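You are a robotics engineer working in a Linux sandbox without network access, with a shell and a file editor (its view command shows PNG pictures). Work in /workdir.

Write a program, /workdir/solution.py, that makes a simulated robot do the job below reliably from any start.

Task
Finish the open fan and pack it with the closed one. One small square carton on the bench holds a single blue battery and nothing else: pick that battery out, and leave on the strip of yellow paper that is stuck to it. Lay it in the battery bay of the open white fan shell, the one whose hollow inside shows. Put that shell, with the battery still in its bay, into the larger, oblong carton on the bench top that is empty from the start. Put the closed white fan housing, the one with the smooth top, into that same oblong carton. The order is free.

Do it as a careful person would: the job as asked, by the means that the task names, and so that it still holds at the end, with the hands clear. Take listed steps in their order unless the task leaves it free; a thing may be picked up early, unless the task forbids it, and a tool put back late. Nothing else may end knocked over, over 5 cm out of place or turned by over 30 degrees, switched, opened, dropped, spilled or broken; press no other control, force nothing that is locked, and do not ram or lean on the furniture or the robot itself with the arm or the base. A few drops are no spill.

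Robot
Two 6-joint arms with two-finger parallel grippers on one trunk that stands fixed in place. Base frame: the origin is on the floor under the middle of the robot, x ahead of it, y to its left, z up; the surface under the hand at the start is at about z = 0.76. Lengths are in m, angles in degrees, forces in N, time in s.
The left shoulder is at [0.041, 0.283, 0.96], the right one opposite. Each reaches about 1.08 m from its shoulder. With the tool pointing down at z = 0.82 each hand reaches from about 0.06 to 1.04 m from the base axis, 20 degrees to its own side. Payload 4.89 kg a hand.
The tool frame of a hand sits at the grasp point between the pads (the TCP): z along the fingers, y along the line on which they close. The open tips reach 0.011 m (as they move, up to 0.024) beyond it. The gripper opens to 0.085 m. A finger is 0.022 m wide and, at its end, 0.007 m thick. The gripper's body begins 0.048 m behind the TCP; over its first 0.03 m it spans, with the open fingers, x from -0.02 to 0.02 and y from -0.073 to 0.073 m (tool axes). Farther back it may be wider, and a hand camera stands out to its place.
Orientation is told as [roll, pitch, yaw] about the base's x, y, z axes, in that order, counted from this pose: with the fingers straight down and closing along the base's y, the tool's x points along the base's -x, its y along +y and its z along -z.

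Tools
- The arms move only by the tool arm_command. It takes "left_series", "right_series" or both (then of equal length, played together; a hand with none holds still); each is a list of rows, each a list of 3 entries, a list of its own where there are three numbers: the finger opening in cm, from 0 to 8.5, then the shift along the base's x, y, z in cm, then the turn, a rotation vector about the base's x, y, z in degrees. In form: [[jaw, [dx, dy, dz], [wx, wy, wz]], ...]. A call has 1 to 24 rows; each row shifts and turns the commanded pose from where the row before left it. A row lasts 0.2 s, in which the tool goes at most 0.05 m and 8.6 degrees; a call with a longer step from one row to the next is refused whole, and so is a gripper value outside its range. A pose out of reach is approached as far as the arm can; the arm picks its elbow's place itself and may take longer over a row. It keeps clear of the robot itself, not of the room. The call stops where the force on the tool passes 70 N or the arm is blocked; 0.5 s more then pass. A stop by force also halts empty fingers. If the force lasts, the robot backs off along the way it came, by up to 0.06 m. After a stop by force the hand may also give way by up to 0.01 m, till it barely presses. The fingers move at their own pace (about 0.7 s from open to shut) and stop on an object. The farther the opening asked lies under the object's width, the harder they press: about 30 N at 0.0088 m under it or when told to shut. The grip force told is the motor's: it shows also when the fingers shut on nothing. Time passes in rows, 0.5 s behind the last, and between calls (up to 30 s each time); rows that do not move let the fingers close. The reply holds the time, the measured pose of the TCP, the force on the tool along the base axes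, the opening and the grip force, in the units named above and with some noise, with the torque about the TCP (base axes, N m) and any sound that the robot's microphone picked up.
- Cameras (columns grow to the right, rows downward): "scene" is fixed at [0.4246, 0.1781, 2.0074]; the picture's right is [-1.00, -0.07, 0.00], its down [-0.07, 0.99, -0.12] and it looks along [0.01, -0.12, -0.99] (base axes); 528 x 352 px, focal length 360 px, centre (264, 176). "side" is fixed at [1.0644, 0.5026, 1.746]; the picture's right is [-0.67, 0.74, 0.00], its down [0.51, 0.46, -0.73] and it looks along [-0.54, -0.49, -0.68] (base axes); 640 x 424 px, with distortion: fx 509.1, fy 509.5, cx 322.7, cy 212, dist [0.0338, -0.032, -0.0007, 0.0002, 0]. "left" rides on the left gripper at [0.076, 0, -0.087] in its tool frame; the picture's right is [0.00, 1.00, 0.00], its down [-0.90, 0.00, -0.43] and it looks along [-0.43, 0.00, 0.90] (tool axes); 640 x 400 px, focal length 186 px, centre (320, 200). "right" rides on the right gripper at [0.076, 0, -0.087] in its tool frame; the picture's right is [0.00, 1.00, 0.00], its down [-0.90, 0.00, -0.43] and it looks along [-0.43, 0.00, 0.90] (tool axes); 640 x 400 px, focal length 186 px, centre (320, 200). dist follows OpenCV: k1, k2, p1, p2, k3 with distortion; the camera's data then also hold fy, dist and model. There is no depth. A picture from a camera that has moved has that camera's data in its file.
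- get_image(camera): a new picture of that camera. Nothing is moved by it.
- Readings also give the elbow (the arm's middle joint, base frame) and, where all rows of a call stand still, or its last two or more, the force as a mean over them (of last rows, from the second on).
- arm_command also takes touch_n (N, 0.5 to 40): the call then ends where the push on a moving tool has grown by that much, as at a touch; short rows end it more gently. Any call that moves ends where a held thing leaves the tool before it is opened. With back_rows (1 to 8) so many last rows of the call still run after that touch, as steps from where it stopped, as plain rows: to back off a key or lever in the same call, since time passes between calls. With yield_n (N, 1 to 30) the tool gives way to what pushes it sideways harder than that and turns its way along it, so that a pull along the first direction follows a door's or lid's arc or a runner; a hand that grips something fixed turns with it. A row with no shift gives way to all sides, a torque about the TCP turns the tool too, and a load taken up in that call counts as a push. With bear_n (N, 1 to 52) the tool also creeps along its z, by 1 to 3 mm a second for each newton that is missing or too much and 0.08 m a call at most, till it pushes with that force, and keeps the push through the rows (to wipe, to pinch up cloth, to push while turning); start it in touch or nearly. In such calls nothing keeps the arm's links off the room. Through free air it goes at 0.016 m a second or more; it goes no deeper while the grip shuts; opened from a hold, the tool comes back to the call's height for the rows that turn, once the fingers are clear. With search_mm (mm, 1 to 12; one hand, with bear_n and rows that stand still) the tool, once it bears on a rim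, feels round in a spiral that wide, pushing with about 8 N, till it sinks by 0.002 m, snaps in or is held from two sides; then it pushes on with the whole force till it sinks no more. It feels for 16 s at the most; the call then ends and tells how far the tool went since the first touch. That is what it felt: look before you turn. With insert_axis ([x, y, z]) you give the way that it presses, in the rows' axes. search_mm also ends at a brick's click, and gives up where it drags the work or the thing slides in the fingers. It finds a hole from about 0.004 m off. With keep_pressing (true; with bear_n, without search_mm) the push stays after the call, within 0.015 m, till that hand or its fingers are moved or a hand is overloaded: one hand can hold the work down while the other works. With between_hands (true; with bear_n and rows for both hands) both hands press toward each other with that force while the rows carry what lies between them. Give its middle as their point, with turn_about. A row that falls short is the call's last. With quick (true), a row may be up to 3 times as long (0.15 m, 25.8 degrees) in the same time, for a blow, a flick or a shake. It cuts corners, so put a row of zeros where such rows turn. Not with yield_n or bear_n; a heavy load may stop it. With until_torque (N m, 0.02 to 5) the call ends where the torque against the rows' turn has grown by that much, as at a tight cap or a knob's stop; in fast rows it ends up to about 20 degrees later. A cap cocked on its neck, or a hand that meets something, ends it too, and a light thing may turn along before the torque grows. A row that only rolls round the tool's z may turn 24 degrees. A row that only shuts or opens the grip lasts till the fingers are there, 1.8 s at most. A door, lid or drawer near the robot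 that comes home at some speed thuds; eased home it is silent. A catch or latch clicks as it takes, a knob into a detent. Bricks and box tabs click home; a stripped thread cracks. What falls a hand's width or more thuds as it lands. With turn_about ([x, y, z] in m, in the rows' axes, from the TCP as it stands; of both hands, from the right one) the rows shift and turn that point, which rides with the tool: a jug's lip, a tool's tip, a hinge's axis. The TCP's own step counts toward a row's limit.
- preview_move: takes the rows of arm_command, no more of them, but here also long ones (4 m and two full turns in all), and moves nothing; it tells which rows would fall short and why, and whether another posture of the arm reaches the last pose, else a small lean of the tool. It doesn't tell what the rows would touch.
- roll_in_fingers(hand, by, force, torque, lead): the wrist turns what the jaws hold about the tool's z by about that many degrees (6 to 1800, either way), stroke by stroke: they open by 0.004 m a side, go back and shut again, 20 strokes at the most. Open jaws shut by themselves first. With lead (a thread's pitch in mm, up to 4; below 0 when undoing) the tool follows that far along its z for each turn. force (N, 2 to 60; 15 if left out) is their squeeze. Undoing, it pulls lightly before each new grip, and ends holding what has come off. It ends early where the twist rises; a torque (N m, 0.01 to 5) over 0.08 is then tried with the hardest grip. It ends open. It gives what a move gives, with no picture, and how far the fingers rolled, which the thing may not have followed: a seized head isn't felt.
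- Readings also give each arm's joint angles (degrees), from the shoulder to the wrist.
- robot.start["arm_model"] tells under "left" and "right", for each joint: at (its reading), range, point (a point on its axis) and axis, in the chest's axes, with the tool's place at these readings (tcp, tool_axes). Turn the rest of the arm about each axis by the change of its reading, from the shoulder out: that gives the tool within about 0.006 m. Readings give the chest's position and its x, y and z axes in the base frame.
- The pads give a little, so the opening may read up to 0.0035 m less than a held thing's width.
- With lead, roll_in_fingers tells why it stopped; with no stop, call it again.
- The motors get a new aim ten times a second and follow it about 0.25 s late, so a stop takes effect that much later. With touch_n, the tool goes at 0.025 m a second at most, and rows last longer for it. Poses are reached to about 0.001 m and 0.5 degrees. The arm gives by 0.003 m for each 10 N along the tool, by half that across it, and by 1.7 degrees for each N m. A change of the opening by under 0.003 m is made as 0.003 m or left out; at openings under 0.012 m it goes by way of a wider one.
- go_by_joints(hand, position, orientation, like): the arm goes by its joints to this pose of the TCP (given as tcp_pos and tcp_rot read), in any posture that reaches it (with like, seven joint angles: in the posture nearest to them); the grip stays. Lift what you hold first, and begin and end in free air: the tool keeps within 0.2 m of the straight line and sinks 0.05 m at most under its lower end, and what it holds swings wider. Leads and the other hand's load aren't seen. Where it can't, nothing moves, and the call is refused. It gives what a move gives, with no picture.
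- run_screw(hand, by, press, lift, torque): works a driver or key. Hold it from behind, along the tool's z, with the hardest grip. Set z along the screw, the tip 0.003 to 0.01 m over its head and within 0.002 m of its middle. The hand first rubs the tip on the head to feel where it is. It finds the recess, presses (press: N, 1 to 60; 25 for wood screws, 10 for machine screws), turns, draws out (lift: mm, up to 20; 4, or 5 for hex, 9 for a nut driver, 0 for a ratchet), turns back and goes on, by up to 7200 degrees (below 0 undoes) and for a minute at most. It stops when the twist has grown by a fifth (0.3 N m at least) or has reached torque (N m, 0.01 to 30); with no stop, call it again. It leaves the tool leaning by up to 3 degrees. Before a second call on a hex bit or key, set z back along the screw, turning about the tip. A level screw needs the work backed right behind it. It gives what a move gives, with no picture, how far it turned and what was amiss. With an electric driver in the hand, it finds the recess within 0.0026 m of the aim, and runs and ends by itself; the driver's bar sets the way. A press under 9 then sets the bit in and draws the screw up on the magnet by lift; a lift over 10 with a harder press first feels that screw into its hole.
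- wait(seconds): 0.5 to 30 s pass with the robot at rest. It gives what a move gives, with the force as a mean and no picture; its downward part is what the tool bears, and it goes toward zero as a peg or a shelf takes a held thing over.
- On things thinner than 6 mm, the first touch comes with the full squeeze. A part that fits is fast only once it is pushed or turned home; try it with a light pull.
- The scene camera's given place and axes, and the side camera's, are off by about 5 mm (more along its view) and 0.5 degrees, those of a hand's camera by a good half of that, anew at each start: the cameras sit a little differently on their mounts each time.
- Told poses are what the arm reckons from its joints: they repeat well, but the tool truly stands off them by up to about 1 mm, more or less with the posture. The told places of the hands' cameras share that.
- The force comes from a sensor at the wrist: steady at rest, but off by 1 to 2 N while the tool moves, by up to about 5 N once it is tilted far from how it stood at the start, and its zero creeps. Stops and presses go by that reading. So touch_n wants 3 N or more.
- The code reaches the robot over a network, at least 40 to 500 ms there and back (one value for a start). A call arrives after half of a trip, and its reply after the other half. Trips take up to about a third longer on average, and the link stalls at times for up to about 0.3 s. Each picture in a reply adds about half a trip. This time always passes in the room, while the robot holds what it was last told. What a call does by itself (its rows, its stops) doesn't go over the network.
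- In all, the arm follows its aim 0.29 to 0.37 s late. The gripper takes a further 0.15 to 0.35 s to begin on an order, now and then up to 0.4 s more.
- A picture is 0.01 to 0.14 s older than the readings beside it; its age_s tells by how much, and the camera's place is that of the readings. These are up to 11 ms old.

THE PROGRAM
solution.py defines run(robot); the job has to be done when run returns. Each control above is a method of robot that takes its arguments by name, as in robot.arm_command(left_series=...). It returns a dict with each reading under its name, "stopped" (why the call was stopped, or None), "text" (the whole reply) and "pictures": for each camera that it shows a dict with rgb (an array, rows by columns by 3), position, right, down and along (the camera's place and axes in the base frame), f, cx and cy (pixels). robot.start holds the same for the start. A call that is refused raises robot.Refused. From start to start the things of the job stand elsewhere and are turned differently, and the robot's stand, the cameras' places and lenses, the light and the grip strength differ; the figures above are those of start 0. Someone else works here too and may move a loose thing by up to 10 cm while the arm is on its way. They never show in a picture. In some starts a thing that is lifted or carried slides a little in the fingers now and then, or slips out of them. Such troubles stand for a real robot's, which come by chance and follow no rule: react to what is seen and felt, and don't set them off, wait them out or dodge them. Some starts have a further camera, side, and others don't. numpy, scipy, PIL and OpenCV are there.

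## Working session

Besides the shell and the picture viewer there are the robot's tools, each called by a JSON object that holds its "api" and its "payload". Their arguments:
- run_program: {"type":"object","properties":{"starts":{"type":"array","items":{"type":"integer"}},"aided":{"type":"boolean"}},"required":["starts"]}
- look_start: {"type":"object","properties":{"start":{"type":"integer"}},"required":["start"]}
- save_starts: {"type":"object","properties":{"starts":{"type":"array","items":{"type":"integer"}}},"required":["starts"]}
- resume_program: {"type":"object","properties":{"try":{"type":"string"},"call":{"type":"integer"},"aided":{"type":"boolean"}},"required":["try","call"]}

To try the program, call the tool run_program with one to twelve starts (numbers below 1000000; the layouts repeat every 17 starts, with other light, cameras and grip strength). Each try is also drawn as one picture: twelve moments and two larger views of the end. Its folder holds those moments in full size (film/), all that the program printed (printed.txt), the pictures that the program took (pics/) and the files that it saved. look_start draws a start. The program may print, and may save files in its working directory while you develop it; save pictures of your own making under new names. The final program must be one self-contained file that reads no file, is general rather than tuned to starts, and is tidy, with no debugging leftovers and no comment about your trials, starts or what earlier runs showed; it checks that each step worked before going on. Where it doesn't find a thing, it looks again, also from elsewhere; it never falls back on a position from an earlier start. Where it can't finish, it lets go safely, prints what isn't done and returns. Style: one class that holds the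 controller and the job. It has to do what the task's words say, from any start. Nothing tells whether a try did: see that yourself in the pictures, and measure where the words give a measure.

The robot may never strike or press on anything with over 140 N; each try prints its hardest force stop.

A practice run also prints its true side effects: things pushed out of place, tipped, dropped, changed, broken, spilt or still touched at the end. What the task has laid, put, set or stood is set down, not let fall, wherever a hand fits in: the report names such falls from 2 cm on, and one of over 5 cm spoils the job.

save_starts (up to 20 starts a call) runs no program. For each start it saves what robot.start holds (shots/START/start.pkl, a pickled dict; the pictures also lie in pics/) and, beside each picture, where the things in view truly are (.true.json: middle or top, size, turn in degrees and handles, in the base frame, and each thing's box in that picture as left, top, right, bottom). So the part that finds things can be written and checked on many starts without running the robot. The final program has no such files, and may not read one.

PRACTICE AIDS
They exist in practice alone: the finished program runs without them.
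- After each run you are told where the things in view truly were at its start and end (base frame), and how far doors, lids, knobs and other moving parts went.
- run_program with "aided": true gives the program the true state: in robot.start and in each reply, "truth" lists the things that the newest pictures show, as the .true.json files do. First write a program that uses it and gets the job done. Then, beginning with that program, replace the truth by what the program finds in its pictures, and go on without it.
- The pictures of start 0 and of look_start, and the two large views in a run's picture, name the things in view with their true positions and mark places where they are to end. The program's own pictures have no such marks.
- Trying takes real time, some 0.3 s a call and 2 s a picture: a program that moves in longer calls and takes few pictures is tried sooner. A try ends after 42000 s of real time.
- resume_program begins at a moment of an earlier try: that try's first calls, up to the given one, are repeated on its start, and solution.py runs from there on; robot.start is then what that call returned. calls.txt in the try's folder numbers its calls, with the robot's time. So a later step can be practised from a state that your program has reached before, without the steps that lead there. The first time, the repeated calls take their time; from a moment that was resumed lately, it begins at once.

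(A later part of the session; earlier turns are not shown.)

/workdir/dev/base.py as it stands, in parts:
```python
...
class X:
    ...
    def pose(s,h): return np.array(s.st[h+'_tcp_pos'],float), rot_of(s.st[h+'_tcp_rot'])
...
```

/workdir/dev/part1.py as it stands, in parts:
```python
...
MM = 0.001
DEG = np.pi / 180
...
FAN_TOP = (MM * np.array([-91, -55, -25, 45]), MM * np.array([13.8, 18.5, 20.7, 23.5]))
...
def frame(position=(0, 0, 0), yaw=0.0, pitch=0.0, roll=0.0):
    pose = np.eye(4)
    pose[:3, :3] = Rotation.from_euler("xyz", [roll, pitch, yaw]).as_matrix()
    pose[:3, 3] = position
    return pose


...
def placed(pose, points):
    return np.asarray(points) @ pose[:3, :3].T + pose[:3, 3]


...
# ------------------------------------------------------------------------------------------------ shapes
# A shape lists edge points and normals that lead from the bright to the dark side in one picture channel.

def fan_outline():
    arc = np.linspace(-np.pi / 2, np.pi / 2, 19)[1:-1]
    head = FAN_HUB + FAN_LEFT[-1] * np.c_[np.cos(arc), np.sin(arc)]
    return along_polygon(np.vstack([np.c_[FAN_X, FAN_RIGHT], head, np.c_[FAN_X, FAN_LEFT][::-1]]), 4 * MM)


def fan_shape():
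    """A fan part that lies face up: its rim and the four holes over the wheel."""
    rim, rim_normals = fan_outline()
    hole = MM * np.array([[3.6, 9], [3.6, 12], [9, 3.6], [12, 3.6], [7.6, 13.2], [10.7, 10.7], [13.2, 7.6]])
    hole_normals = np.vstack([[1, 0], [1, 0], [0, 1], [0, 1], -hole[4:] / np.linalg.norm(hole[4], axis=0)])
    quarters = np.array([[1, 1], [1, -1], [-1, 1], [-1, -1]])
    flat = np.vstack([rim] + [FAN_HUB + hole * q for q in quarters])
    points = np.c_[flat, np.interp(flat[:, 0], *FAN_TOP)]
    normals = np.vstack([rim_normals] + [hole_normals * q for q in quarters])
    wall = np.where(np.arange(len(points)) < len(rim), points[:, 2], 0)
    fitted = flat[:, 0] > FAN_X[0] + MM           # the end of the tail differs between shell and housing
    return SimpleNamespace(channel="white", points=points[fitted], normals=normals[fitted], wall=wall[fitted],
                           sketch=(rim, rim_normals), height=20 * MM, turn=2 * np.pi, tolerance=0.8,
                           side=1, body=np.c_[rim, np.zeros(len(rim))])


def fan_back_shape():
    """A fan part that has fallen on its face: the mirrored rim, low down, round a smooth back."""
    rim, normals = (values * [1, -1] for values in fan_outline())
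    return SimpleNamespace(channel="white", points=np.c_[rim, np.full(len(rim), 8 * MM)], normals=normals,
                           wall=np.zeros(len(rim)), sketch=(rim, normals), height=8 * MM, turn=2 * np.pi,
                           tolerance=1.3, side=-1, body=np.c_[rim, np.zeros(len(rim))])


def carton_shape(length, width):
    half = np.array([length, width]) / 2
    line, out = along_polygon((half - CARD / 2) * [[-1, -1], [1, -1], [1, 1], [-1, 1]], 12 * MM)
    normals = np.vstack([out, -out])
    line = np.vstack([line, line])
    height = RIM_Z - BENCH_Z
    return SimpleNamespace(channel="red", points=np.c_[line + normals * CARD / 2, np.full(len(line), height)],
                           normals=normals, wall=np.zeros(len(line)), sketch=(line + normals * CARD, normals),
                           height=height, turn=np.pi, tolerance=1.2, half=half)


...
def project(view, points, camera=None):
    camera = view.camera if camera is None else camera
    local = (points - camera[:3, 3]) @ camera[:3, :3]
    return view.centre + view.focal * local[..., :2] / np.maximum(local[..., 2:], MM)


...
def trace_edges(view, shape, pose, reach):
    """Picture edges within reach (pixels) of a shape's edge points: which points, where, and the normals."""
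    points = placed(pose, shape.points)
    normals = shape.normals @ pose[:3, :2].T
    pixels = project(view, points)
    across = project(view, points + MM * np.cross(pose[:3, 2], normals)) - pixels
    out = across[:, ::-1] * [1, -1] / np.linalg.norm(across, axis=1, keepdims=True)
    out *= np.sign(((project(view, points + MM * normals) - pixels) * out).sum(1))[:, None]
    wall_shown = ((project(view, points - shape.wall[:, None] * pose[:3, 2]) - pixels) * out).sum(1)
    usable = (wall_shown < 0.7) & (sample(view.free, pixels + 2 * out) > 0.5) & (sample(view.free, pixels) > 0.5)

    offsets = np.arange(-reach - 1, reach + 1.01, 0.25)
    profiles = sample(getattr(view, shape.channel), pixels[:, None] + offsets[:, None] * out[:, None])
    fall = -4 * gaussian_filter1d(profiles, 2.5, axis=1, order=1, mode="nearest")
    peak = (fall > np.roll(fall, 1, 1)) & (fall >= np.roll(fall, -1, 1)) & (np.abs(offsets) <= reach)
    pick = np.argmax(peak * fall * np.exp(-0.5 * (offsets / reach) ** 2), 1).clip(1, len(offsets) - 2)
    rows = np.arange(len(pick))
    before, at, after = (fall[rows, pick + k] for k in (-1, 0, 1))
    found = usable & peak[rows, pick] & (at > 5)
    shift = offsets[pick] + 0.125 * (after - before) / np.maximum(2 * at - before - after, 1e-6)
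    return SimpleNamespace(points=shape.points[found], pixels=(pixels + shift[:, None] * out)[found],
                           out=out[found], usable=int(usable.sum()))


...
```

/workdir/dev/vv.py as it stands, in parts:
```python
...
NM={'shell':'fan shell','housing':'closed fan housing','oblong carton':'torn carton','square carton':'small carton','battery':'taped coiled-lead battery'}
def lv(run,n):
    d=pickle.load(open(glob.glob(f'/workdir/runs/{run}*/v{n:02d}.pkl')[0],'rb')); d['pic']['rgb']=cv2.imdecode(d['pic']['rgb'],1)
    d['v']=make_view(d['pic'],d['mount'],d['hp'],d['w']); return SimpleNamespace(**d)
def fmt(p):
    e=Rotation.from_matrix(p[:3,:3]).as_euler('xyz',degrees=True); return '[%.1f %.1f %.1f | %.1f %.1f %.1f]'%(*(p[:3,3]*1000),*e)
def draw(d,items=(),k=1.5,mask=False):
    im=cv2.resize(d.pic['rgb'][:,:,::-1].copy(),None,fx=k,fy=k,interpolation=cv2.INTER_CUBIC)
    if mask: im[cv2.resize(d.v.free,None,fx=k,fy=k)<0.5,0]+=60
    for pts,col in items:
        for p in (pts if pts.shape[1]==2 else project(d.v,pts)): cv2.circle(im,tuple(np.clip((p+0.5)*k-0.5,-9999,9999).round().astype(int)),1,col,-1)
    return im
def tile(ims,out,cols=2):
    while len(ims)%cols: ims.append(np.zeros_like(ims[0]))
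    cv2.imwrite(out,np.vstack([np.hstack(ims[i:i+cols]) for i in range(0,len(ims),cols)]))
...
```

```bash
cd /workdir && cat dev/part3.py
```

```text
# --------------------------------------------------------------------------------------------------- job

PARTS = ("shell", "housing")
TRAVEL_Z = RIM_Z + 28 * MM            # the fingers and their load cross the bench at this height
POISE = frame((0, 0, 28 * MM))        # a last approach begins this far back along the fingers
SURVEY = [(0.46, -0.22), (0.46, 0.16), (0.78, -0.35), (0.76, -0.05), (0.72, -0.62), (0.42, 0.40), (0.72, 0.28),
          (0.40, -0.50), (0.30, 0.0)]
SURVEY_Z = 1.10
MATCH = 0.75                          # share of a shape's edges that have to show in a picture
ROOMY = 8 * MM                        # more clearance than this isn't worth a less liked grip
SEAT = frame((-3 * MM, 0, 11 * MM))   # the battery's pose in the shell
MAX_SETBACKS = 12


class FanPacker:
    """Drives the arms, keeps track of the things and does the job. A step that fails raises RuntimeError."""

    def __init__(self, robot):
        self.robot = robot
        self.readings = robot.start
        self.hand = "left"            # the hand at work; the other one waits high up
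        self.opening = FULLY_OPEN
        self.mounts = {}              # calibrated offsets of the hand cameras
        self.shapes = {"shell": FAN, "housing": FAN, "battery": BATTERY, **CARTONS}
        self.poses = {}               # where each thing was last seen
        self.fallen = set()           # things that slipped out of the fingers and may lie any way
        self.other_batteries = []
        self.free_spot = None         # where the shell lay on the bench
        self.load = None
        self.done = {"battery": False, "shell": False, "housing": False}

    # ------------------------------------------------------------------------------------------- the job

    def work(self):
        for _ in range(MAX_SETBACKS):
            try:
                self.finish_job()
                break
            except (RuntimeError, self.robot.Refused) as setback:
                print(f"Setback: {setback}.")
        try:
            self.withdraw()
        except (RuntimeError, self.robot.Refused) as setback:
            print(f"Setback while withdrawing: {setback}.")
        goals = {"battery": "the battery isn't in the shell's bay", "shell": "the shell isn't in the oblong carton",
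                 "housing": "the housing isn't in the oblong carton"}
        missing = [goals[name] for name, done in self.done.items() if not done]
        print(f"Not done: {'; '.join(missing)}." if missing else "Done: the fan is finished and packed.")

    def finish_job(self):
        """Move one thing after the other, and look at the results before each, till nothing is left to do."""
        if not self.mounts:
            self.use("right")
        self.look_around([name for name in (*PARTS, *CARTONS) if name not in self.poses])
        for _ in range(8):
            if not self.load:
                name = self.next_thing()
                if name is None:
                    return
                self.pick(name)
            if self.load.name == "battery":
                self.lay_battery()
            else:
                self.pack_part()
        raise RuntimeError("things don't stay where they are put")

    def next_thing(self):
        """Look at how far the job is. Gives the thing to move next, freshly located, or None at the end."""
        self.find("oblong carton")
        view = self.find("shell")
        self.done["battery"], self.done["shell"] = self.battery_seated(view), self.packed("shell")
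        if self.shapes["shell"] is FAN_BACK:
            raise RuntimeError("the shell lies on its face")
        if not self.done["battery"]:
            if "battery" not in self.poses:
                self.spot(self.find("square carton"), "battery")
            self.find("battery")
            return "battery"
        if not self.done["shell"]:
            return "shell"
        self.find("housing")
        self.done["housing"] = self.packed("housing")
        return None if self.done["housing"] else "housing"

    def battery_seated(self, view):
        seat = self.poses["shell"] @ SEAT
        for pose in lying_batteries(view, self.battery_z):
            along, across, _ = np.abs(in_frame(seat, pose[:3, 3]))
            if along < 15 * MM and across < 6 * MM and abs(pose[:3, 0] @ seat[:3, 1]) < 0.2:
                self.poses["battery"] = pose
                return True
        return False

    def packed(self, name):
        """Whether a fan part lies flat and wholly within the oblong carton."""
        pose = self.poses[name]
        beyond = beyond_walls("oblong carton", self.poses["oblong carton"], placed(pose, self.shapes[name].body))
        return beyond.max() < 0 and pose[2, 3] < BENCH_Z + CARD + 12 * MM

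    def pick(self, name):
        hand, grip = self.choose_grip(name, SIDES)
        if hand != self.hand:
            self.use(hand)
            self.find(name)
            hand, grip = self.choose_grip(name, [self.hand])
        self.opening = grip.opening
        self.travel(self.raised(self.poses[name] @ grip.pose @ POISE))
        self.lower(self.poses[name] @ grip.pose @ POISE)
        if name != "battery":
            self.confirm(name)
        self.lower(self.poses[name] @ grip.pose)
        self.set_opening(grip.width - SQUEEZE)
        if not self.gripping() or abs(self.reading("gripper_width") - grip.width) > 6 * MM:
            self.set_opening(grip.opening)
            raise RuntimeError(f"the fingers didn't get hold of the {name}")
        self.load = SimpleNamespace(name=name, pose=grip.pose, width=grip.width, origin=self.poses[name])
        if name == "shell" and self.free_spot is None:
            self.free_spot = self.poses[name]
        self.done[name] = False
        self.rise()

    def lay_battery(self):
        """Let go of the battery as deep in the bay as the fingers go without wedging in the shell."""
        self.find("shell")
        self.travel(self.raised(self.release_pose()))
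        self.lower(frame((0, 0, 20 * MM)) @ self.release_pose())
        self.confirm("shell")
        self.lower(self.release_pose(), spare=4 * MM)
        self.let_go()

    def pack_part(self):
        """Set the held fan part down in the oblong carton, or where another grip can take it on."""
        for _ in range(4):
            carton = self.poses["oblong carton"]
            goal = self.place_in_carton(self.load.name, self.load)
            view = self.look(drawn_in(self.hand, self.raised(goal @ self.load.pose)))
            if not self.spot(view, "oblong carton"):
                self.look_around(["oblong carton"])
            elif apart(carton, self.poses["oblong carton"]) < 15 * MM:
                break
        else:
            raise RuntimeError("the oblong carton doesn't stay in its place")
        for name in PARTS:
            if name != self.load.name and self.inside("oblong carton", self.poses[name]):
                self.spot(view, name)
        self.set_down([self.place_in_carton(self.load.name, self.load),
                       self.free_spot, self.free_spot @ frame(yaw=np.pi), self.load.origin])

    def set_down(self, places):
        """Lower the load till it touches, at the first of these places that is free and in reach, and let go."""
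        points = self.carried_points(self.load.name, self.load)
        for place in places:
            goal = place @ self.load.pose
            room = clearance([place], points, self.obstacles(place, self.load.name))[0]
            if room > -3 * MM and self.gets_to(self.hand, goal):
                self.travel(self.raised(goal))
                self.lower(frame((0, 0, 5 * MM)) @ goal)
                self.move(frame((0, 0, -5 * MM)) @ goal, pace=1.2 * MM, touch=3)
                self.let_go()
                return
        raise RuntimeError(f"there is no free place in reach for the {self.load.name}")

    def let_go(self):
        name, width = self.load.name, self.load.width
        self.unload()
        self.set_opening(width + LEEWAY)
        if self.gripping():
            raise RuntimeError(f"the fingers don't come free of the {name}")
        self.rise()

    def withdraw(self):
        """Put back what is still held and take the hand out of the way."""
        if self.load:
            self.travel(self.raised(self.load.origin @ self.load.pose))
            self.move(self.load.origin @ self.load.pose, pace=5 * MM, touch=4)
            self.let_go()
        self.park()

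    # ------------------------------------------------------------------------------------------ planning

    def inside(self, carton, pose):
        return carton in self.poses and beyond_walls(carton, self.poses[carton], pose[:3, 3]) < 0

    def floor_z(self, pose):
        return BENCH_Z + CARD * any(self.inside(carton, pose) for carton in CARTONS)

    def battery_z(self, point):
        """The height of the axis of a battery that lies at this point."""
        return self.floor_z(frame(point)) + BATTERY_RADIUS + MM

    def obstacles(self, place, handled):
        """What stands in the way of a hand that works at this place."""
        return ([carton_obstacle(name, self.poses[name], self.inside(name, place)) for name in CARTONS]
                + [fan_obstacle(self.shapes[name], self.poses[name]) for name in PARTS if name != handled])

    def carried_points(self, name, grip):
        """Points of a fan part and of the gripper that lets go of it, in the part's frame."""
        return np.vstack([self.shapes[name].body, placed(grip.pose, gripper_points(grip.width + LEEWAY))])

    def load_pose(self):
        return self.hand_pose() @ np.linalg.inv(self.load.pose)

    def raised(self, pose):
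        """The hand's pose at the height where the fingers and their load pass over the cartons."""
        points = gripper_points(self.opening)
        if self.load:
            points = np.vstack([points, in_frame(self.load.pose, self.shapes[self.load.name].body)])
        return frame((0, 0, TRAVEL_Z - placed(pose, points)[:, 2].min())) @ pose

    def gets_to(self, hand, pose):
        return reaches(hand, pose) and reaches(hand, self.raised(pose))

    def choose_grip(self, name, hands):
        """The hand and the grip that leave most room, both where the thing lies and where it is to go."""
        pose = self.poses[name]
        grips = self.shapes[name].grips
        usual = min(grips, key=lambda grip: grip.cost)
        if name == "battery":
            goal, at_goal = self.poses["shell"] @ SEAT, []
        else:
            goal = self.place_in_carton(name, usual)
            at_goal = self.obstacles(goal, name)
        at_start = self.obstacles(pose, name)
        options = []
        for grip in grips:
            room = clearance([pose @ grip.pose], gripper_points(grip.opening), at_start)[0]
            room_at_goal = clearance([goal @ grip.pose], gripper_points(grip.width + LEEWAY), at_goal)[0]
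            worth = min(room, ROOMY) + 0.5 * min(room_at_goal, ROOMY) - grip.cost
            for hand in hands:
                if room > -5 * MM and self.gets_to(hand, pose @ grip.pose):
                    detour = 0 if self.gets_to(hand, goal @ grip.pose) else 8 * MM
                    twist = max(abs(arm_posture(hand, place @ grip.pose)[1]) for place in (pose, goal))
                    options.append((worth - detour - 2 * MM * (hand != self.hand) - 0.3 * MM * twist, hand, grip))
        if not options:
            raise RuntimeError(f"no hand can get at the {name}")
        return max(options, key=lambda option: option[0])[1:]

    def place_in_carton(self, name, grip):
        """The best pose for a fan part in the oblong carton, beside the other part or beside room kept for it."""
        carton = self.poses["oblong carton"]
        points = self.carried_points(name, grip)
        obstacles = self.obstacles(carton, name)
        if self.inside("oblong carton", self.poses["housing" if name == "shell" else "shell"]):
            poses = poses_around(carton @ frame((0, 0, CARD)), MM * np.arange(-60, 61, 12), DEG * np.arange(0, 360, 10))
            guesses = poses[np.argsort(-clearance(poses, points[::3], obstacles))[:6]]
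            return roomiest_near([*guesses, *(carton @ SLOTS)], points, obstacles)
        near, far = sorted(carton @ SLOTS, key=lambda slot: arm_posture("right", slot)[0])
        return roomiest_near([far], points, obstacles + [fan_obstacle(FAN, near)])

    def release_pose(self):
        """The hand's pose that holds the battery level over its seat, with the fingertips at the shell's rim."""
        shell = self.poses["shell"]
        points = gripper_points(self.load.width + LEEWAY)
        poses = [shell @ SEAT @ frame(yaw=yaw, roll=roll) @ self.load.pose
                 for yaw in (0, np.pi) for roll in DEG * np.arange(-20, 21, 5)]
        poses = [frame((0, 0, shell[2, 3] + 19 * MM - placed(pose, points)[:, 2].min())) @ pose for pose in poses]
        poses = [pose for pose in poses if self.gets_to(self.hand, pose)]
        if not poses:
            raise RuntimeError("the shell is out of this hand's reach")
        room = clearance(poses, points, self.obstacles(shell, "shell")).clip(None, 3 * MM)
        cost = [30 * MM * tilt_of(pose) + 0.3 * MM * abs(arm_posture(self.hand, pose)[1]) for pose in poses]
        return poses[np.argmax(room - cost)]

    # ------------------------------------------------------------------------------------------- looking

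    def find(self, name):
        """Locate a thing from right above it, searching where it has gone. Gives that close picture."""
        for _ in range(4):
            if name in self.poses:
                expected = self.poses[name]
                view = self.look_from(self.viewpoints(name))
                if self.spot(view, name):
                    if apart(expected, self.poses[name]) < 20 * MM:
                        return view
                    continue
            self.look_around([name])
        raise RuntimeError(f"the {name} can't be made out from close by")

    def viewpoints(self, name):
        """Poses of the hand from which its camera sees a thing whole and nearly from straight above."""
        pose = self.poses[name]
        if name in CARTONS:
            z, ahead, turns = 0.97, 0.015, np.arange(4) * np.pi / 2
        else:
            z, ahead, turns = 0.89, 0.06 if name == "battery" else 0.04, (0, np.pi)
        z = max(z, pose[2, 3] + 0.12)
        return [frame((*pose[:2, 3], z), yaw_of(pose) + turn) @ frame((ahead, 0, 0)) for turn in turns]

    def look_around(self, names):
        """Look from high up, first where the things were and then over the whole bench, till all are seen."""
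        spots = [self.poses[name][:2, 3] for name in names if name in self.poses] + SURVEY
        for yaw, z in ((0, SURVEY_Z), (50 * DEG, SURVEY_Z - 0.1)):
            for spot in spots:
                if not names:
                    return
                view = self.look_from([frame((*spot, z), yaw)])
                names = [name for name in names if not self.spot(view, name)]
        if names:
            raise RuntimeError(f"nowhere to be seen: the {', the '.join(names)}")

    def look_from(self, viewpoints):
        """A picture from the easiest of these poses, by the other hand if this one is free and falls far short."""
        def effort(hand, pose):
            return apart(pose, drawn_in(hand, pose)) + 0.01 * abs(arm_posture(hand, pose)[1])

        if not self.load:
            self.use(min(SIDES, key=lambda hand: min(effort(hand, pose) for pose in viewpoints)
                         + 0.08 * (hand != self.hand)))
            self.opening = FULLY_OPEN
        return self.look(drawn_in(self.hand, min(viewpoints, key=lambda pose: effort(self.hand, pose))))

    def look(self, pose=None):
        """A picture by the hand's camera. It also shows how the load sits in the fingers."""
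        if pose is not None:
            self.travel(pose)
        picture = self.robot.get_image(camera=self.hand)["pictures"][self.hand]
        view = make_view(picture, self.mounts.get(self.hand, np.zeros(6)), self.hand_pose(),
                         self.reading("gripper_width"))
        if self.load:
            self.measure_load(view)
        return view

    def measure_load(self, view):
        shape = self.shapes[self.load.name]
        pose = held_battery(view, self.load_pose()) if shape is BATTERY else held_fan(view, shape, self.load_pose())
        if pose is not None:
            self.load.pose = np.linalg.inv(pose) @ self.hand_pose()
        hide(view, placed(self.load_pose(), shape.points))

    def confirm(self, name):
        """Check from just above a fan part that it still lies there, and take its pose from this picture."""
        expected = self.poses[name]
        if not self.spot(self.look(), name) or apart(expected, self.poses[name]) > 6 * MM:
            raise RuntimeError(f"the {name} isn't where it was")

    def spot(self, view, name):
        """Look for a thing in a picture, first where it was. Notes its pose and tells whether it is there."""
        if name == "battery":
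            return self.spot_battery(view)
        for shape, guess, least_shown in self.guesses(view, name):
            pose = self.recognise(view, name, shape, guess, least_shown)
            if pose is not None:
                self.shapes[name] = shape
                self.note(name, pose)
                return True
        return False

    def guesses(self, view, name):
        """Shapes and rough poses that a thing may have in a picture, and how much of it has to show there."""
        if name in self.poses:
            yield self.shapes[name], self.poses[name], 0.3
        shapes = [FAN, FAN_BACK] if name in self.fallen else [self.shapes[name]]
        for z, shape in itertools.product([BENCH_Z, BENCH_Z + 0.04][:len(shapes)], shapes):
            for guess in search(view, shape, z, 4):
                yield shape, guess, 0.6

    def recognise(self, view, name, shape, guess, least_shown):
        """The thing's pose if the picture shows it near the guess, else None."""
        z = BENCH_Z if name in CARTONS else self.floor_z(guess)
        fit = refine(view, shape, frame((*guess[:2, 3], z), yaw_of(guess)))
        if name in self.fallen and fit.match < 0.9:   # it may lie on something, or lean on it
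            leaning = refine(view, shape, guess, ANY_WAY, (10, 8, 6, 4, 2, 2))
            if leaning.match > fit.match + 0.15:
                fit = leaning
        height = fit.pose[2, 3] - z
        if abs(height) < 6 * MM and tilt_of(fit.pose) < DEG:
            fit.pose[2, 3] = z
        if (fit.match < MATCH or fit.shown < least_shown or tilt_of(fit.pose) > 50 * DEG
                or not -15 * MM < height < (0.1 if name in self.fallen else 15 * MM)):
            return None
        if name in CARTONS:
            wrong = card_share(view, fit.pose, shape.half) < (0.3 if name in self.poses else 0.8)
        elif shape is FAN_BACK:
            wrong = fit.match < 0.85 or any(apart(fit.pose, self.poses[other]) < 0.03 for other in PARTS if other != name)
        else:
            shade = hollow_shade(view, fit.pose)
            wrong = shade > 0.8 if name == "shell" else shade < 0.8
        return None if wrong else fit.pose

    def spot_battery(self, view):
        """The battery is the single one in the square carton; later, the nearest one that isn't another."""
        found = [pose for pose in lying_batteries(view, self.battery_z)
                 if all(apart(pose, other) > 0.03 for other in self.other_batteries)]
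        if "battery" in self.poses:
            last = self.poses["battery"]
            ours = sorted((pose for pose in found if apart(pose, last) < 0.25), key=lambda pose: apart(pose, last))[:1]
        else:
            ours = [pose for pose in found if self.inside("square carton", pose)]
        if len(ours) != 1:
            return False
        self.poses["battery"] = ours[0]
        self.other_batteries += [pose for pose in found if pose is not ours[0]]
        return True

    def note(self, name, pose):
        """Keep a thing's new pose. What lay in it is expected to have gone along."""
        if name in CARTONS and name in self.poses:
            old = self.poses[name]
            pose = pose @ frame(yaw=np.pi * (pose[:3, 0] @ old[:3, 0] < 0))
            if apart(old, pose) > 10 * MM:
                for other in [other for other in self.poses if other not in CARTONS]:
                    if self.inside(name, self.poses[other]):
                        self.poses[other] = pose @ np.linalg.inv(old) @ self.poses[other]
        if name == "shell" and self.done["battery"]:
            self.poses["battery"] = pose @ SEAT
        self.poses[name] = pose

    def calibrate_camera(self):
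        """Find how the camera sits on its mount, from three pictures of the shell with the hand turned."""
        shell = self.poses.pop("shell")
        self.opening = FULLY_OPEN
        above = frame((*shell[:2, 3], 0.89))
        straight = arm_posture(self.hand, above)[2]
        yaw = yaw_of(shell) + np.pi * (abs(wrapped(yaw_of(shell) - straight)) > np.pi / 2)
        views = [self.look(drawn_in(self.hand, above @ frame(yaw=yaw + turn) @ frame((0.055, 0, 0))))
                 for turn in DEG * np.array([-80, 0, 80])]
        mount, shell, match = calibrate(views, shell)
        if match < MATCH:
            raise RuntimeError("the pictures for calibrating the camera don't agree")
        self.mounts[self.hand], self.poses["shell"] = mount, shell

    # -------------------------------------------------------------------------------------------- moving

    def reading(self, name):
        return self.readings[f"{self.hand}_{name}"]

    def hand_pose(self):
        return frame(self.reading("tcp_pos"), *np.radians(self.reading("tcp_rot"))[::-1])

    def gripping(self):
        return self.reading("grasp_force") > 3

    def use(self, hand):
        """Make this the hand at work, with the other one out of its way and its camera calibrated."""
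        if hand != self.hand:
            self.park()
            self.hand = hand
        if hand not in self.mounts and "shell" in self.poses:
            self.calibrate_camera()

    def park(self):
        self.rise()
        self.opening = FULLY_OPEN
        self.move(drawn_in(self.hand, frame((*self.hand_pose()[:2, 3], 1.0), yaw_of(self.hand_pose()))))
        self.move(frame((0.42, 0.45 * SIDES[self.hand], 1.42)))

    def rise(self):
        """Come up to the travelling height; empty fingers first back away along their length."""
        pose = self.hand_pose()
        if pose[2, 3] < self.raised(pose)[2, 3] - 10 * MM:
            opening = self.opening
            if not self.load:
                self.opening = self.reading("gripper_width")
                pose = pose @ POISE
                self.move(pose, pace=15 * MM)
            self.move(self.raised(pose), pace=25 * MM)
            self.opening = opening

    def travel(self, goal):
        self.rise()
        self.move(goal, pace=35 * MM if self.load else 48 * MM)

    def lower(self, goal, spare=3 * MM):
        """Go down to a pose, feeling for anything in the way; a touch within spare of it is no hindrance."""
        if apart(self.hand_pose(), goal) > 25 * MM:
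            raise RuntimeError("the arm can't get over its aim")
        self.move(goal, pace=10 * MM, touch=4)
        if self.hand_pose()[2, 3] > goal[2, 3] + spare or apart(self.hand_pose(), goal) > 4 * MM:
            raise RuntimeError("the hand was held up on its way down")

    def move(self, goal, pace=48 * MM, touch=None):
        """Go straight to a pose by at most pace a row, turning the way that the wrist allows.

        With touch (N) the move ends at a touch.
        """
        ends = []
        for pose in (self.hand_pose(), goal):
            roll, pitch, _ = Rotation.from_matrix(pose[:3, :3]).as_euler("xyz")
            ends.append(np.r_[pose[:3, 3], roll, pitch, sum(arm_posture(self.hand, pose)[1:])])
        change = ends[1] - ends[0]
        rows = max(np.linalg.norm(change[:3]) / pace, np.linalg.norm(change[3:]) / (8 * DEG), 1) * (1 if touch else 1.5)
        calls = int(np.ceil(rows / 24))
        share = np.linspace(0, 1, int(np.ceil(rows / calls)) + 1)
        if not touch:
            share = share ** 2 * (3 - 2 * share)
        for call in range(calls):
            path = ends[0] + change * (call + share[:, None]) / calls
            turns = Rotation.from_euler("xyz", path[:, 3:])
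            stopped = self.play(np.diff(path[:, :3], axis=0), (turns[1:] * turns[:-1].inv()).as_rotvec(), touch)
            if stopped and touch:
                return
            if stopped:
                raise RuntimeError(f"the arm stopped ({stopped})")

    def set_opening(self, opening):
        self.opening = opening
        self.play(np.zeros((4, 3)), np.zeros((4, 3)))

    def play(self, shifts, turns, touch=None):
        """Send one call to the arm and check that the load is still there. Gives why the call stopped, or None."""
        jaw = float(100 * min(self.opening, FULLY_OPEN))
        rows = [[jaw, (100 * shift).tolist(), (turn / DEG).tolist()] for shift, turn in zip(shifts, turns)]
        options = {"touch_n": touch} if touch else {}
        self.readings = self.robot.arm_command(**{f"{self.hand}_series": rows}, **options)
        if self.load and not self.gripping():
            name = self.load.name
            self.fallen.add(name)
            self.unload()
            raise RuntimeError(f"the {name} slipped out of the fingers")
        return self.readings["stopped"]

    def unload(self):
        """Note that the load now lies under the hand."""
        pose = self.load_pose()
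        self.note(self.load.name, frame((*pose[:2, 3], self.floor_z(pose)), yaw_of(pose)))
        self.load = None


def run(robot):
    FanPacker(robot).work()
```

```bash
cd /workdir && cat dev/tail.py dev/vv.py dev/t_back.py dev/build.sh; ls runs; cat runs/010_start6/log.txt | tail -60
```

```text
# ---- dev logger
import pickle, time, traceback
_N={'shell':'fan shell','housing':'closed fan housing','oblong carton':'torn carton','square carton':'small carton','battery':'taped coiled-lead battery'}
MAX_SETBACKS=5
class Dbg(FanPacker):
    def __init__(s,robot):
        super().__init__(robot); s.L=open('log.txt','w'); s.n=0; s.T={}; s.calls=0
        o=robot.get_image
        class P:
            Refused=robot.Refused; start=robot.start
            def get_image(p,**k):
                r=robot.get_image(**k); s.pic=r['pictures'][k['camera']]; s.upd(r); s.calls+=1; return r
            def arm_command(p,**k):
                r=robot.arm_command(**k); s.calls+=1; return r
        s.robot=P()
    def upd(s,r):
        s.T={t['name']:t for t in (r.get('truth') or [])}
    def log(s,*a): print('%3d %5.1f'%(s.calls,s.readings['time_s']),*a,file=s.L,flush=True)
    def fmt(s,p):
        e=Rotation.from_matrix(p[:3,:3]).as_euler('xyz',degrees=True); return '[%.1f %.1f %.1f | %.1f %.1f %.1f]'%(*(p[:3,3]*1000),*e)
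    def err(s,name,p):
        t=s.T.get(_N[name])
        if not t: return ''
        q=frame(t['centre'],np.radians(t['yaw']+(90 if name in CARTONS else 0)))
        if name in('shell','housing'): q=q@frame((-0.0069,0.0057*(1 if t['tilt']<90 else -1),-0.013))
        if name in CARTONS: q[2,3]=0.76
        e=np.linalg.inv(q)@p; per=90 if name=='square carton' else 360 if name in('shell','housing') else 180
        return 'ERR(%.1f %.1f %.1f %.1f) tilt %s'%(*(e[:3,3]*1000),(np.degrees(yaw_of(e))+per/2)%per-per/2,t.get('tilt'))
    def look(s,pose=None):
        if pose is not None: s.travel(pose)
        before=s.load.pose.copy() if s.load else None
        v=super().look(); s.n+=1
        pickle.dump(dict(pic={k:(cv2.imencode('.png',x)[1] if k=='rgb' else x) for k,x in s.pic.items()},hand=s.hand,hp=s.hand_pose(),w=s.reading('gripper_width'),mount=s.mounts.get(s.hand,np.zeros(6)),poses=dict(s.poses),load=(s.load.name,before) if s.load else None,truth=s.T),open('v%02d.pkl'%s.n,'wb'))
        s.log('LOOK',s.n,s.hand,s.fmt(s.hand_pose()),*(('load',s.fmt(np.linalg.inv(s.load.pose)),'SAME' if (before==s.load.pose).all() else '',s.err(s.load.name,s.load_pose())) if s.load else ()))
        return v
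    def spot(s,v,name):
        r=super().spot(v,name); s.log('   spot',name+('/BACK' if s.shapes[name] is FAN_BACK else ''),*((s.fmt(s.poses[name]),s.err(name,s.poses[name])) if r else ('NO',))); return r
    def battery_seated(s,v):
        r=super().battery_seated(v); s.log('   seated',r,s.fmt(np.linalg.inv(s.poses['shell'])@s.poses['battery']) if r else ''); return r
    def calibrate_camera(s):
        super().calibrate_camera(); m=s.mounts[s.hand]; s.log('   mount',np.round(m[:3]*1000,1),np.round(m[3:]/DEG,2),s.err('shell',s.poses['shell']))
    def choose_grip(s,name,hands):
        h,g=super().choose_grip(name,hands); p=s.poses[name]
        s.log('GRIP',name,h,s.fmt(g.pose),'open %.0f w %.1f room %.1f'%(g.opening*1000,g.width*1000,1000*clearance([p@g.pose],gripper_points(g.opening),s.obstacles(p,name))[0])); return h,g
    def set_down(s,places):
        p=places[0]; s.log('PLACE',s.fmt(np.linalg.inv(s.poses['oblong carton'])@p),'room %.1f'%(1000*clearance([p],s.carried_points(s.load.name,s.load),s.obstacles(p,s.load.name))[0]),'reach',s.gets_to(s.hand,p@s.load.pose),'goal',s.fmt(p@s.load.pose)); super().set_down(places)
    def set_opening(s,o):
        super().set_opening(o); s.log('JAW %.1f -> %.1f %.1fN'%(o*1000,s.reading('gripper_width')*1000,s.reading('grasp_force')),s.fmt(s.hand_pose()),s.reading('force'))
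    def play(s,a,b,touch=None):
        ld=s.load
        try: return super().play(a,b,touch)
        finally:
            if s.readings['stopped'] or (ld and not s.load): s.log('STOP',(s.readings['stopped'] or '').replace('the force on the tool changed by as much as was asked','TOUCH').split('; the commanded')[0][:200],s.fmt(s.hand_pose()),s.reading('force'),s.reading('gripper_width'),s.reading('grasp_force'))
    def finish_job(s):
        try: super().finish_job()
        except Exception as e:
            s.log('SETBACK',e); raise
def run(robot):
    t=time.time(); d=Dbg(robot); d.work(); d.log('END real %.0f'%(time.time()-t),*d.done.values())
import sys,pickle,glob; sys.path.insert(0,'/workdir/dev')
from sol import *
NM={'shell':'fan shell','housing':'closed fan housing','oblong carton':'torn carton','square carton':'small carton','battery':'taped coiled-lead battery'}
def lv(run,n):
    d=pickle.load(open(glob.glob(f'/workdir/runs/{run}*/v{n:02d}.pkl')[0],'rb')); d['pic']['rgb']=cv2.imdecode(d['pic']['rgb'],1)
    d['v']=make_view(d['pic'],d['mount'],d['hp'],d['w']); return SimpleNamespace(**d)
def fmt(p):
    e=Rotation.from_matrix(p[:3,:3]).as_euler('xyz',degrees=True); return '[%.1f %.1f %.1f | %.1f %.1f %.1f]'%(*(p[:3,3]*1000),*e)
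def draw(d,items=(),k=1.5,mask=False):
    im=cv2.resize(d.pic['rgb'][:,:,::-1].copy(),None,fx=k,fy=k,interpolation=cv2.INTER_CUBIC)
    if mask: im[cv2.resize(d.v.free,None,fx=k,fy=k)<0.5,0]+=60
    for pts,col in items:
        for p in (pts if pts.shape[1]==2 else project(d.v,pts)): cv2.circle(im,tuple(np.clip((p+0.5)*k-0.5,-9999,9999).round().astype(int)),1,col,-1)
    return im
def tile(ims,out,cols=2):
    while len(ims)%cols: ims.append(np.zeros_like(ims[0]))
    cv2.imwrite(out,np.vstack([np.hstack(ims[i:i+cols]) for i in range(0,len(ims),cols)]))
if __name__=='__main__':
    tile([draw(lv(sys.argv[1],int(n)),k=float(sys.argv[3])) for n in sys.argv[4:]],'/workdir/dev/t1.png',int(sys.argv[2]))
from vv import *
import time
T=frame((0.604,-0.007,0.76),54*DEG)@frame((-0.0069,-0.0057,0))
ims=[]
for n in (25,26,27,28,29,30,31,32):
    d=lv('010_start6',n); out=f'{n} '
    for g in search(d.v,FAN_BACK,.76,4):
        f=refine(d.v,FAN_BACK,g); out+=(fmt(np.linalg.inv(T)@f.pose) if apart(T,f.pose)<.03 else 'X')+'%.2f/%.2f '%(f.match,f.shown)
        if apart(T,f.pose)<.02 and n in(25,26) and len(ims)<n-24: c=project(d.v,T[:3,3]).astype(int)*4; ims.append(draw(d,[(placed(f.pose,FAN_BACK.points),(0,0,255))],4)[c[1]-330:c[1]+330,c[0]-380:c[0]+380])
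    print(out)
tile(ims,'t1.png')
#!/bin/bash
cd /workdir
cat dev/part1.py dev/part2.py dev/part3.py > dev/sol.py
cp dev/sol.py solution.py
if [ "$1" = dbg ]; then cat dev/tail.py >> solution.py; fi
python3 -c "import ast;ast.parse(open('solution.py').read())" && wc -l solution.py
002_start0
003_start0
004_start0
005_start18
005_start20
005_start22
005_start24
005_start25
005_start27
005_start28
005_start31
005_start33
005_start40
006_start0
007_start0
008_start0
009_start0
010_start10
010_start13
010_start3
010_start5
010_start6
010_start8
151 399.4 LOOK 55 right [344.2 -227.0 890.0 | 0.4 0.2 -50.1]
151 399.4    spot housing NO
153 404.1 LOOK 56 right [319.0 -197.7 1100.0 | -0.2 -0.4 0.1]
153 404.1    spot housing [306.4 -194.3 556.8 | 72.8 -60.6 111.0] ERR(-319.5 125.0 -203.2 57.0) tilt 180
155 408.5 LOOK 57 right [320.4 -231.0 890.7 | -0.1 0.3 -69.2]
155 408.5    spot housing NO
157 413.9 LOOK 58 right [306.5 -194.8 1099.5 | 0.2 -0.3 0.1]
157 413.9    spot housing [299.1 -177.9 651.2 | 62.8 -66.1 120.1] ERR(-310.6 140.5 -108.8 66.1) tilt 180
157 413.9 SETBACK the housing can't be made out from close by
159 419.5 LOOK 59 right [504.9 333.2 970.1 | 0.0 0.1 -94.1]
159 419.5    spot oblong carton [524.4 377.7 760.0 | 0.0 0.0 175.8] ERR(-1.3 -0.8 0.0 -0.2) tilt 0
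161 422.4 LOOK 60 right [563.3 323.6 890.0 | -0.0 0.2 -64.5]
161 422.4    spot shell [563.0 385.0 764.0 | 0.0 0.0 -64.4] ERR(0.9 0.4 0.0 0.6) tilt 0
161 422.4    seated True [-1.8 -2.6 10.0 | 0.0 0.0 -179.4]
163 428.0 LOOK 61 right [319.4 -212.2 889.5 | 0.0 0.1 -60.1]
163 428.0    spot housing NO
165 433.0 LOOK 62 right [299.0 -177.5 1100.3 | 0.2 -0.1 0.3]
165 433.0    spot housing [316.0 -167.9 573.8 | 70.2 -53.2 110.4] ERR(-292.6 132.7 -186.2 56.4) tilt 180
167 438.9 LOOK 63 right [301.6 -130.7 890.4 | 0.0 -0.1 110.4]
167 438.9    spot housing NO
169 445.7 LOOK 64 right [316.8 -168.4 1100.3 | -0.4 -0.1 -0.3]
169 445.7    spot housing [372.9 -115.2 26.4 | 80.4 -34.1 99.3] ERR(-216.5 117.7 -733.6 45.3) tilt 180
171 451.5 LOOK 65 right [365.5 -75.4 889.3 | 0.1 0.0 99.3]
171 451.5    spot housing NO
173 457.8 LOOK 66 right [373.9 -115.4 1100.3 | 0.1 -0.2 0.2]
173 457.8    spot housing NO
175 462.1 LOOK 67 right [459.3 -219.6 1100.3 | -0.1 0.2 0.2]
175 462.1    spot housing NO
177 467.8 LOOK 68 right [460.0 159.8 1100.4 | 0.1 0.3 -0.3]
177 467.8    spot housing NO
179 474.8 LOOK 69 right [780.5 -350.9 1100.0 | -0.0 -0.3 0.2]
179 474.8    spot housing NO
181 480.3 LOOK 70 right [760.5 -49.2 1099.7 | 0.0 0.1 -0.3]
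181 480.3    spot housing NO
183 487.4 LOOK 71 right [719.4 -620.6 1099.8 | 0.1 -0.3 0.2]
183 487.4    spot housing NO
187 498.8 LOOK 72 left [419.9 400.4 1100.5 | -0.2 -0.1 0.2]
187 498.8    spot housing NO
189 503.7 LOOK 73 left [720.1 279.6 1099.4 | -0.2 -0.1 0.2]
189 503.7    spot housing NO
193 515.8 LOOK 74 right [400.8 -499.7 1100.0 | 0.1 -0.1 0.3]
193 515.8    spot housing NO
195 522.1 LOOK 75 right [299.4 -0.2 1099.4 | 0.2 0.0 -0.3]
195 522.1    spot housing NO
197 527.1 LOOK 76 right [373.2 -114.7 1000.7 | 0.1 -0.1 50.3]
197 527.1    spot housing NO
199 531.2 LOOK 77 right [459.8 -220.6 999.5 | -0.2 0.3 49.8]
199 531.2    spot housing NO
201 536.9 LOOK 78 right [459.9 160.2 999.5 | 0.1 0.1 49.7]
201 536.9    spot housing NO
203 543.9 LOOK 79 right [779.7 -349.8 999.9 | -0.1 -0.2 50.3]
203 543.9    spot housing NO
205 549.3 LOOK 80 right [760.2 -49.6 1000.1 | 0.2 0.2 49.8]
205 549.3    spot housing NO
207 556.2 LOOK 81 right [720.4 -620.5 1000.3 | -0.1 -0.3 50.3]
207 556.2    spot housing [-806.6 27.2 -474.2 | 43.9 -2.3 -98.2] ERR(-794.5 1155.6 -1234.2 -152.2) tilt 180
211 564.4 LOOK 82 right [269.9 -442.8 966.2 | -0.1 -0.2 114.5]
211 564.4    spot housing [685.9 439.4 60.8 | 46.8 7.2 178.3] ERR(416.1 190.4 -699.2 124.3) tilt 180
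211 564.4 SETBACK the housing can't be made out from close by
213 572.8 END real 810 {'battery': True, 'shell': np.True_, 'housing': False}
```

```bash
cd /workdir/dev && ./build.sh dbg && cat > t_back2.py <<'E'
from vv import *
T=frame((0.604,-0.007,0.76),54*DEG)@frame((-0.0069,-0.0057,0))
ims=[]
rim,nrm=(v*[1,-1] for v in fan_outline())
for n in (25,26,27,28):
    d=lv('010_start6',n)
    print(n,fmt(d.hp),fmt(d.v.camera), d.truth.get(NM['housing']))
    c=project(d.v,T[:3,3]).astype(int); 
    dist=np.linalg.norm(d.v.camera[:3,3]-T[:3,3]); k=int(np.clip(dist*22,3,8))
    im=draw(d,[(placed(T,np.c_[rim,0.0235-np.interp(rim[:,0],*FAN_TOP)]),(0,0,255)),(placed(T,np.c_[rim,np.full(len(rim),.0235)]),(0,200,0))],k)
    im=np.pad(im,((400,400),(400,400),(0,0))); c=c*k+400
    ims.append(im[c[1]-330:c[1]+330,c[0]-380:c[0]+380])
tile(ims,'t1.png')
E
python3 t_back2.py
```

```text
1117 solution.py
25 [686.4 -25.4 889.9 | 0.2 0.4 -81.1] [674.0 49.9 974.5 | 154.9 -0.1 8.9] {'name': 'closed fan housing', 'centre': [0.604, -0.007, 0.773], 'size': [0.195, 0.067, 0.025], 'yaw': 54.0, 'tilt': 180, 'foot_top_z': [0.759, 0.786]}
26 [680.0 14.5 1100.1 | 0.0 -0.3 -0.2] [603.6 13.5 1183.7 | 154.2 0.0 89.8] {'name': 'closed fan housing', 'centre': [0.604, -0.007, 0.773], 'size': [0.195, 0.067, 0.025], 'yaw': 54.0, 'tilt': 180, 'foot_top_z': [0.759, 0.786]}
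27 [460.5 -220.6 1100.3 | 0.1 -0.3 -0.2] [384.0 -221.4 1184.0 | 154.2 0.1 89.8] {'name': 'closed fan housing', 'centre': [0.604, -0.007, 0.773], 'size': [0.195, 0.067, 0.025], 'yaw': 54.0, 'tilt': 180, 'foot_top_z': [0.759, 0.786]}
28 [459.2 160.6 1100.3 | -0.2 0.1 0.2] [383.7 159.0 1184.4 | 154.6 0.2 90.2] {'name': 'closed fan housing', 'centre': [0.604, -0.007, 0.773], 'size': [0.195, 0.067, 0.025], 'yaw': 54.0, 'tilt': 180, 'foot_top_z': [0.759, 0.786]}
```

View /workdir/dev/t1.png

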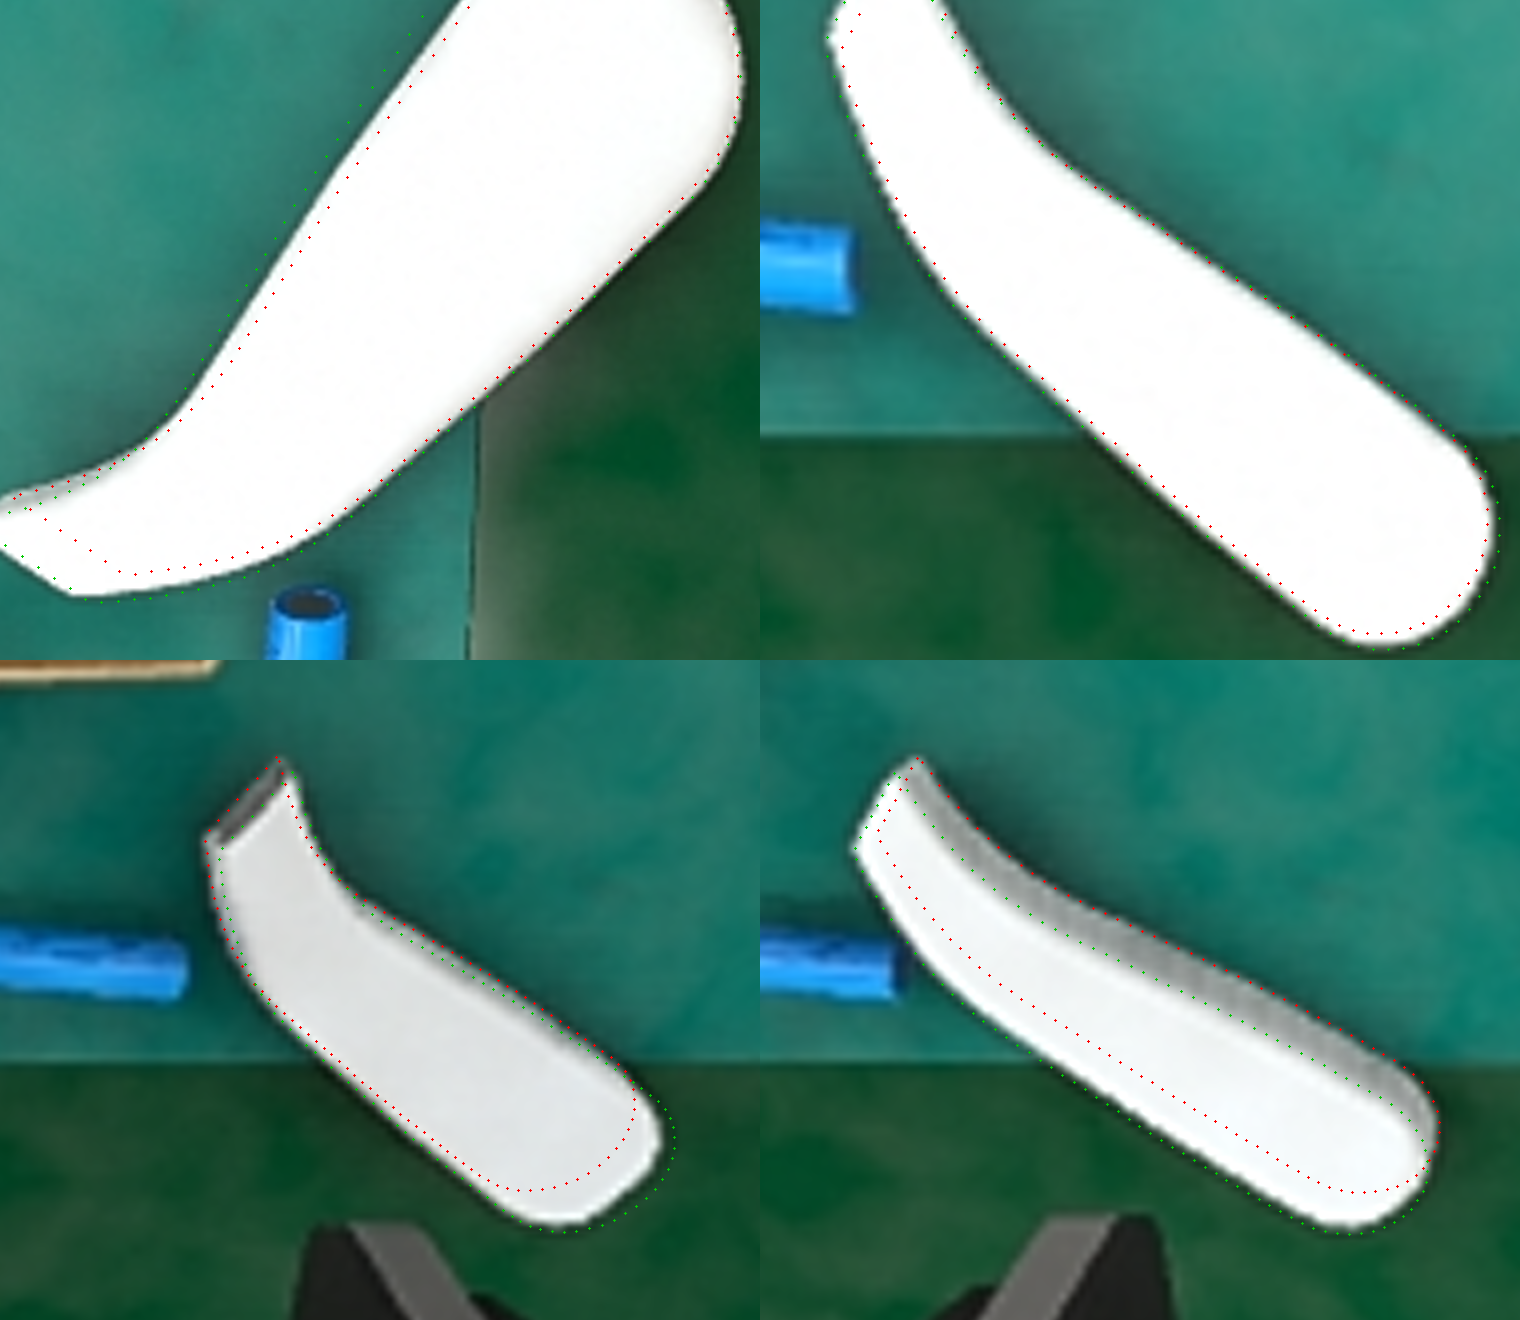

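```bash
cd /workdir/dev && python3 - <<'E'
s=open('part1.py').read()
s=s.replace('''# A shape lists edge points and normals that lead from the bright to the dark side in one picture channel.
''','''# A shape lists edge points and normals that lead from the bright to the dark side in one picture channel.
# Where a wall joins an edge, the way to the wall's other edge is given too: such an edge counts only while
# the wall is hidden behind it.
''')
s=s.replace('''    wall = np.where(np.arange(len(points)) < len(rim), points[:, 2], 0)
''','''    wall = points * [0, 0, -1] * (np.arange(len(points)) < len(rim))[:, None]
''')
old=s[s.index('def fan_back_shape():'):s.index('def carton_shape(')]
new='''def fan_back_shape():
    """A fan part that has fallen on its face: the mirrored rim, low down, and the edge of its narrower back."""
    rim, normals = (values * [1, -1] for values in fan_outline())
    top = FAN_TOP[1][-1]
    low = np.c_[rim, top - np.interp(rim[:, 0], *FAN_TOP)]
    high = np.c_[rim - 2 * MM * normals, np.full(len(rim), top)]
    return SimpleNamespace(channel="white", points=np.vstack([low, high]), normals=np.vstack([normals, normals]),
                           wall=np.vstack([high - low, low - high]), sketch=(rim, normals), height=top / 2,
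                           turn=2 * np.pi, tolerance=1.0, side=-1, body=np.c_[rim, np.zeros(len(rim))])


'''
s=s.replace(old,new)
s=s.replace("normals=normals, wall=np.zeros(len(line)), sketch=","normals=normals, wall=0, sketch=")
s=s.replace("wall_shown = ((project(view, points - shape.wall[:, None] * pose[:3, 2]) - pixels) * out).sum(1)","wall_shown = ((project(view, placed(pose, shape.points + shape.wall)) - pixels) * out).sum(1)")
open('part1.py','w').write(s)
E
./build.sh dbg; python3 t_back.py
```

```text
1122 solution.py
25 [0.9 -0.7 1.3 | 0.0 0.0 -0.8]0.88/1.00 X0.12/1.00 X0.10/0.97 X0.31/0.64 
26 [-0.8 -0.5 3.7 | 0.0 0.0 -0.6]1.00/1.00 X0.44/1.00 X0.50/1.00 X0.40/1.00 
27 X1.00/1.00 X0.11/1.00 X0.32/1.00 X0.22/1.00 
28 [-1.9 4.2 5.9 | 0.0 0.0 -0.3]1.00/1.00 X0.47/1.00 X0.23/0.97 X0.46/1.00 
29 [6.2 13.4 -14.9 | 0.0 0.0 -1.1]0.94/0.88 X0.45/1.00 X0.33/1.00 X0.27/1.00 
30 [-1.5 2.0 -0.1 | 0.0 0.0 -0.8]0.96/0.98 X0.38/1.00 X0.55/0.64 X0.37/0.97 
31 X0.31/1.00 X0.38/1.00 X0.00/0.00 X0.23/1.00 
32 [1.9 11.8 10.3 | 0.0 0.0 -0.2]0.98/1.00 X0.44/0.90 X0.42/0.99 X0.37/1.00 
```

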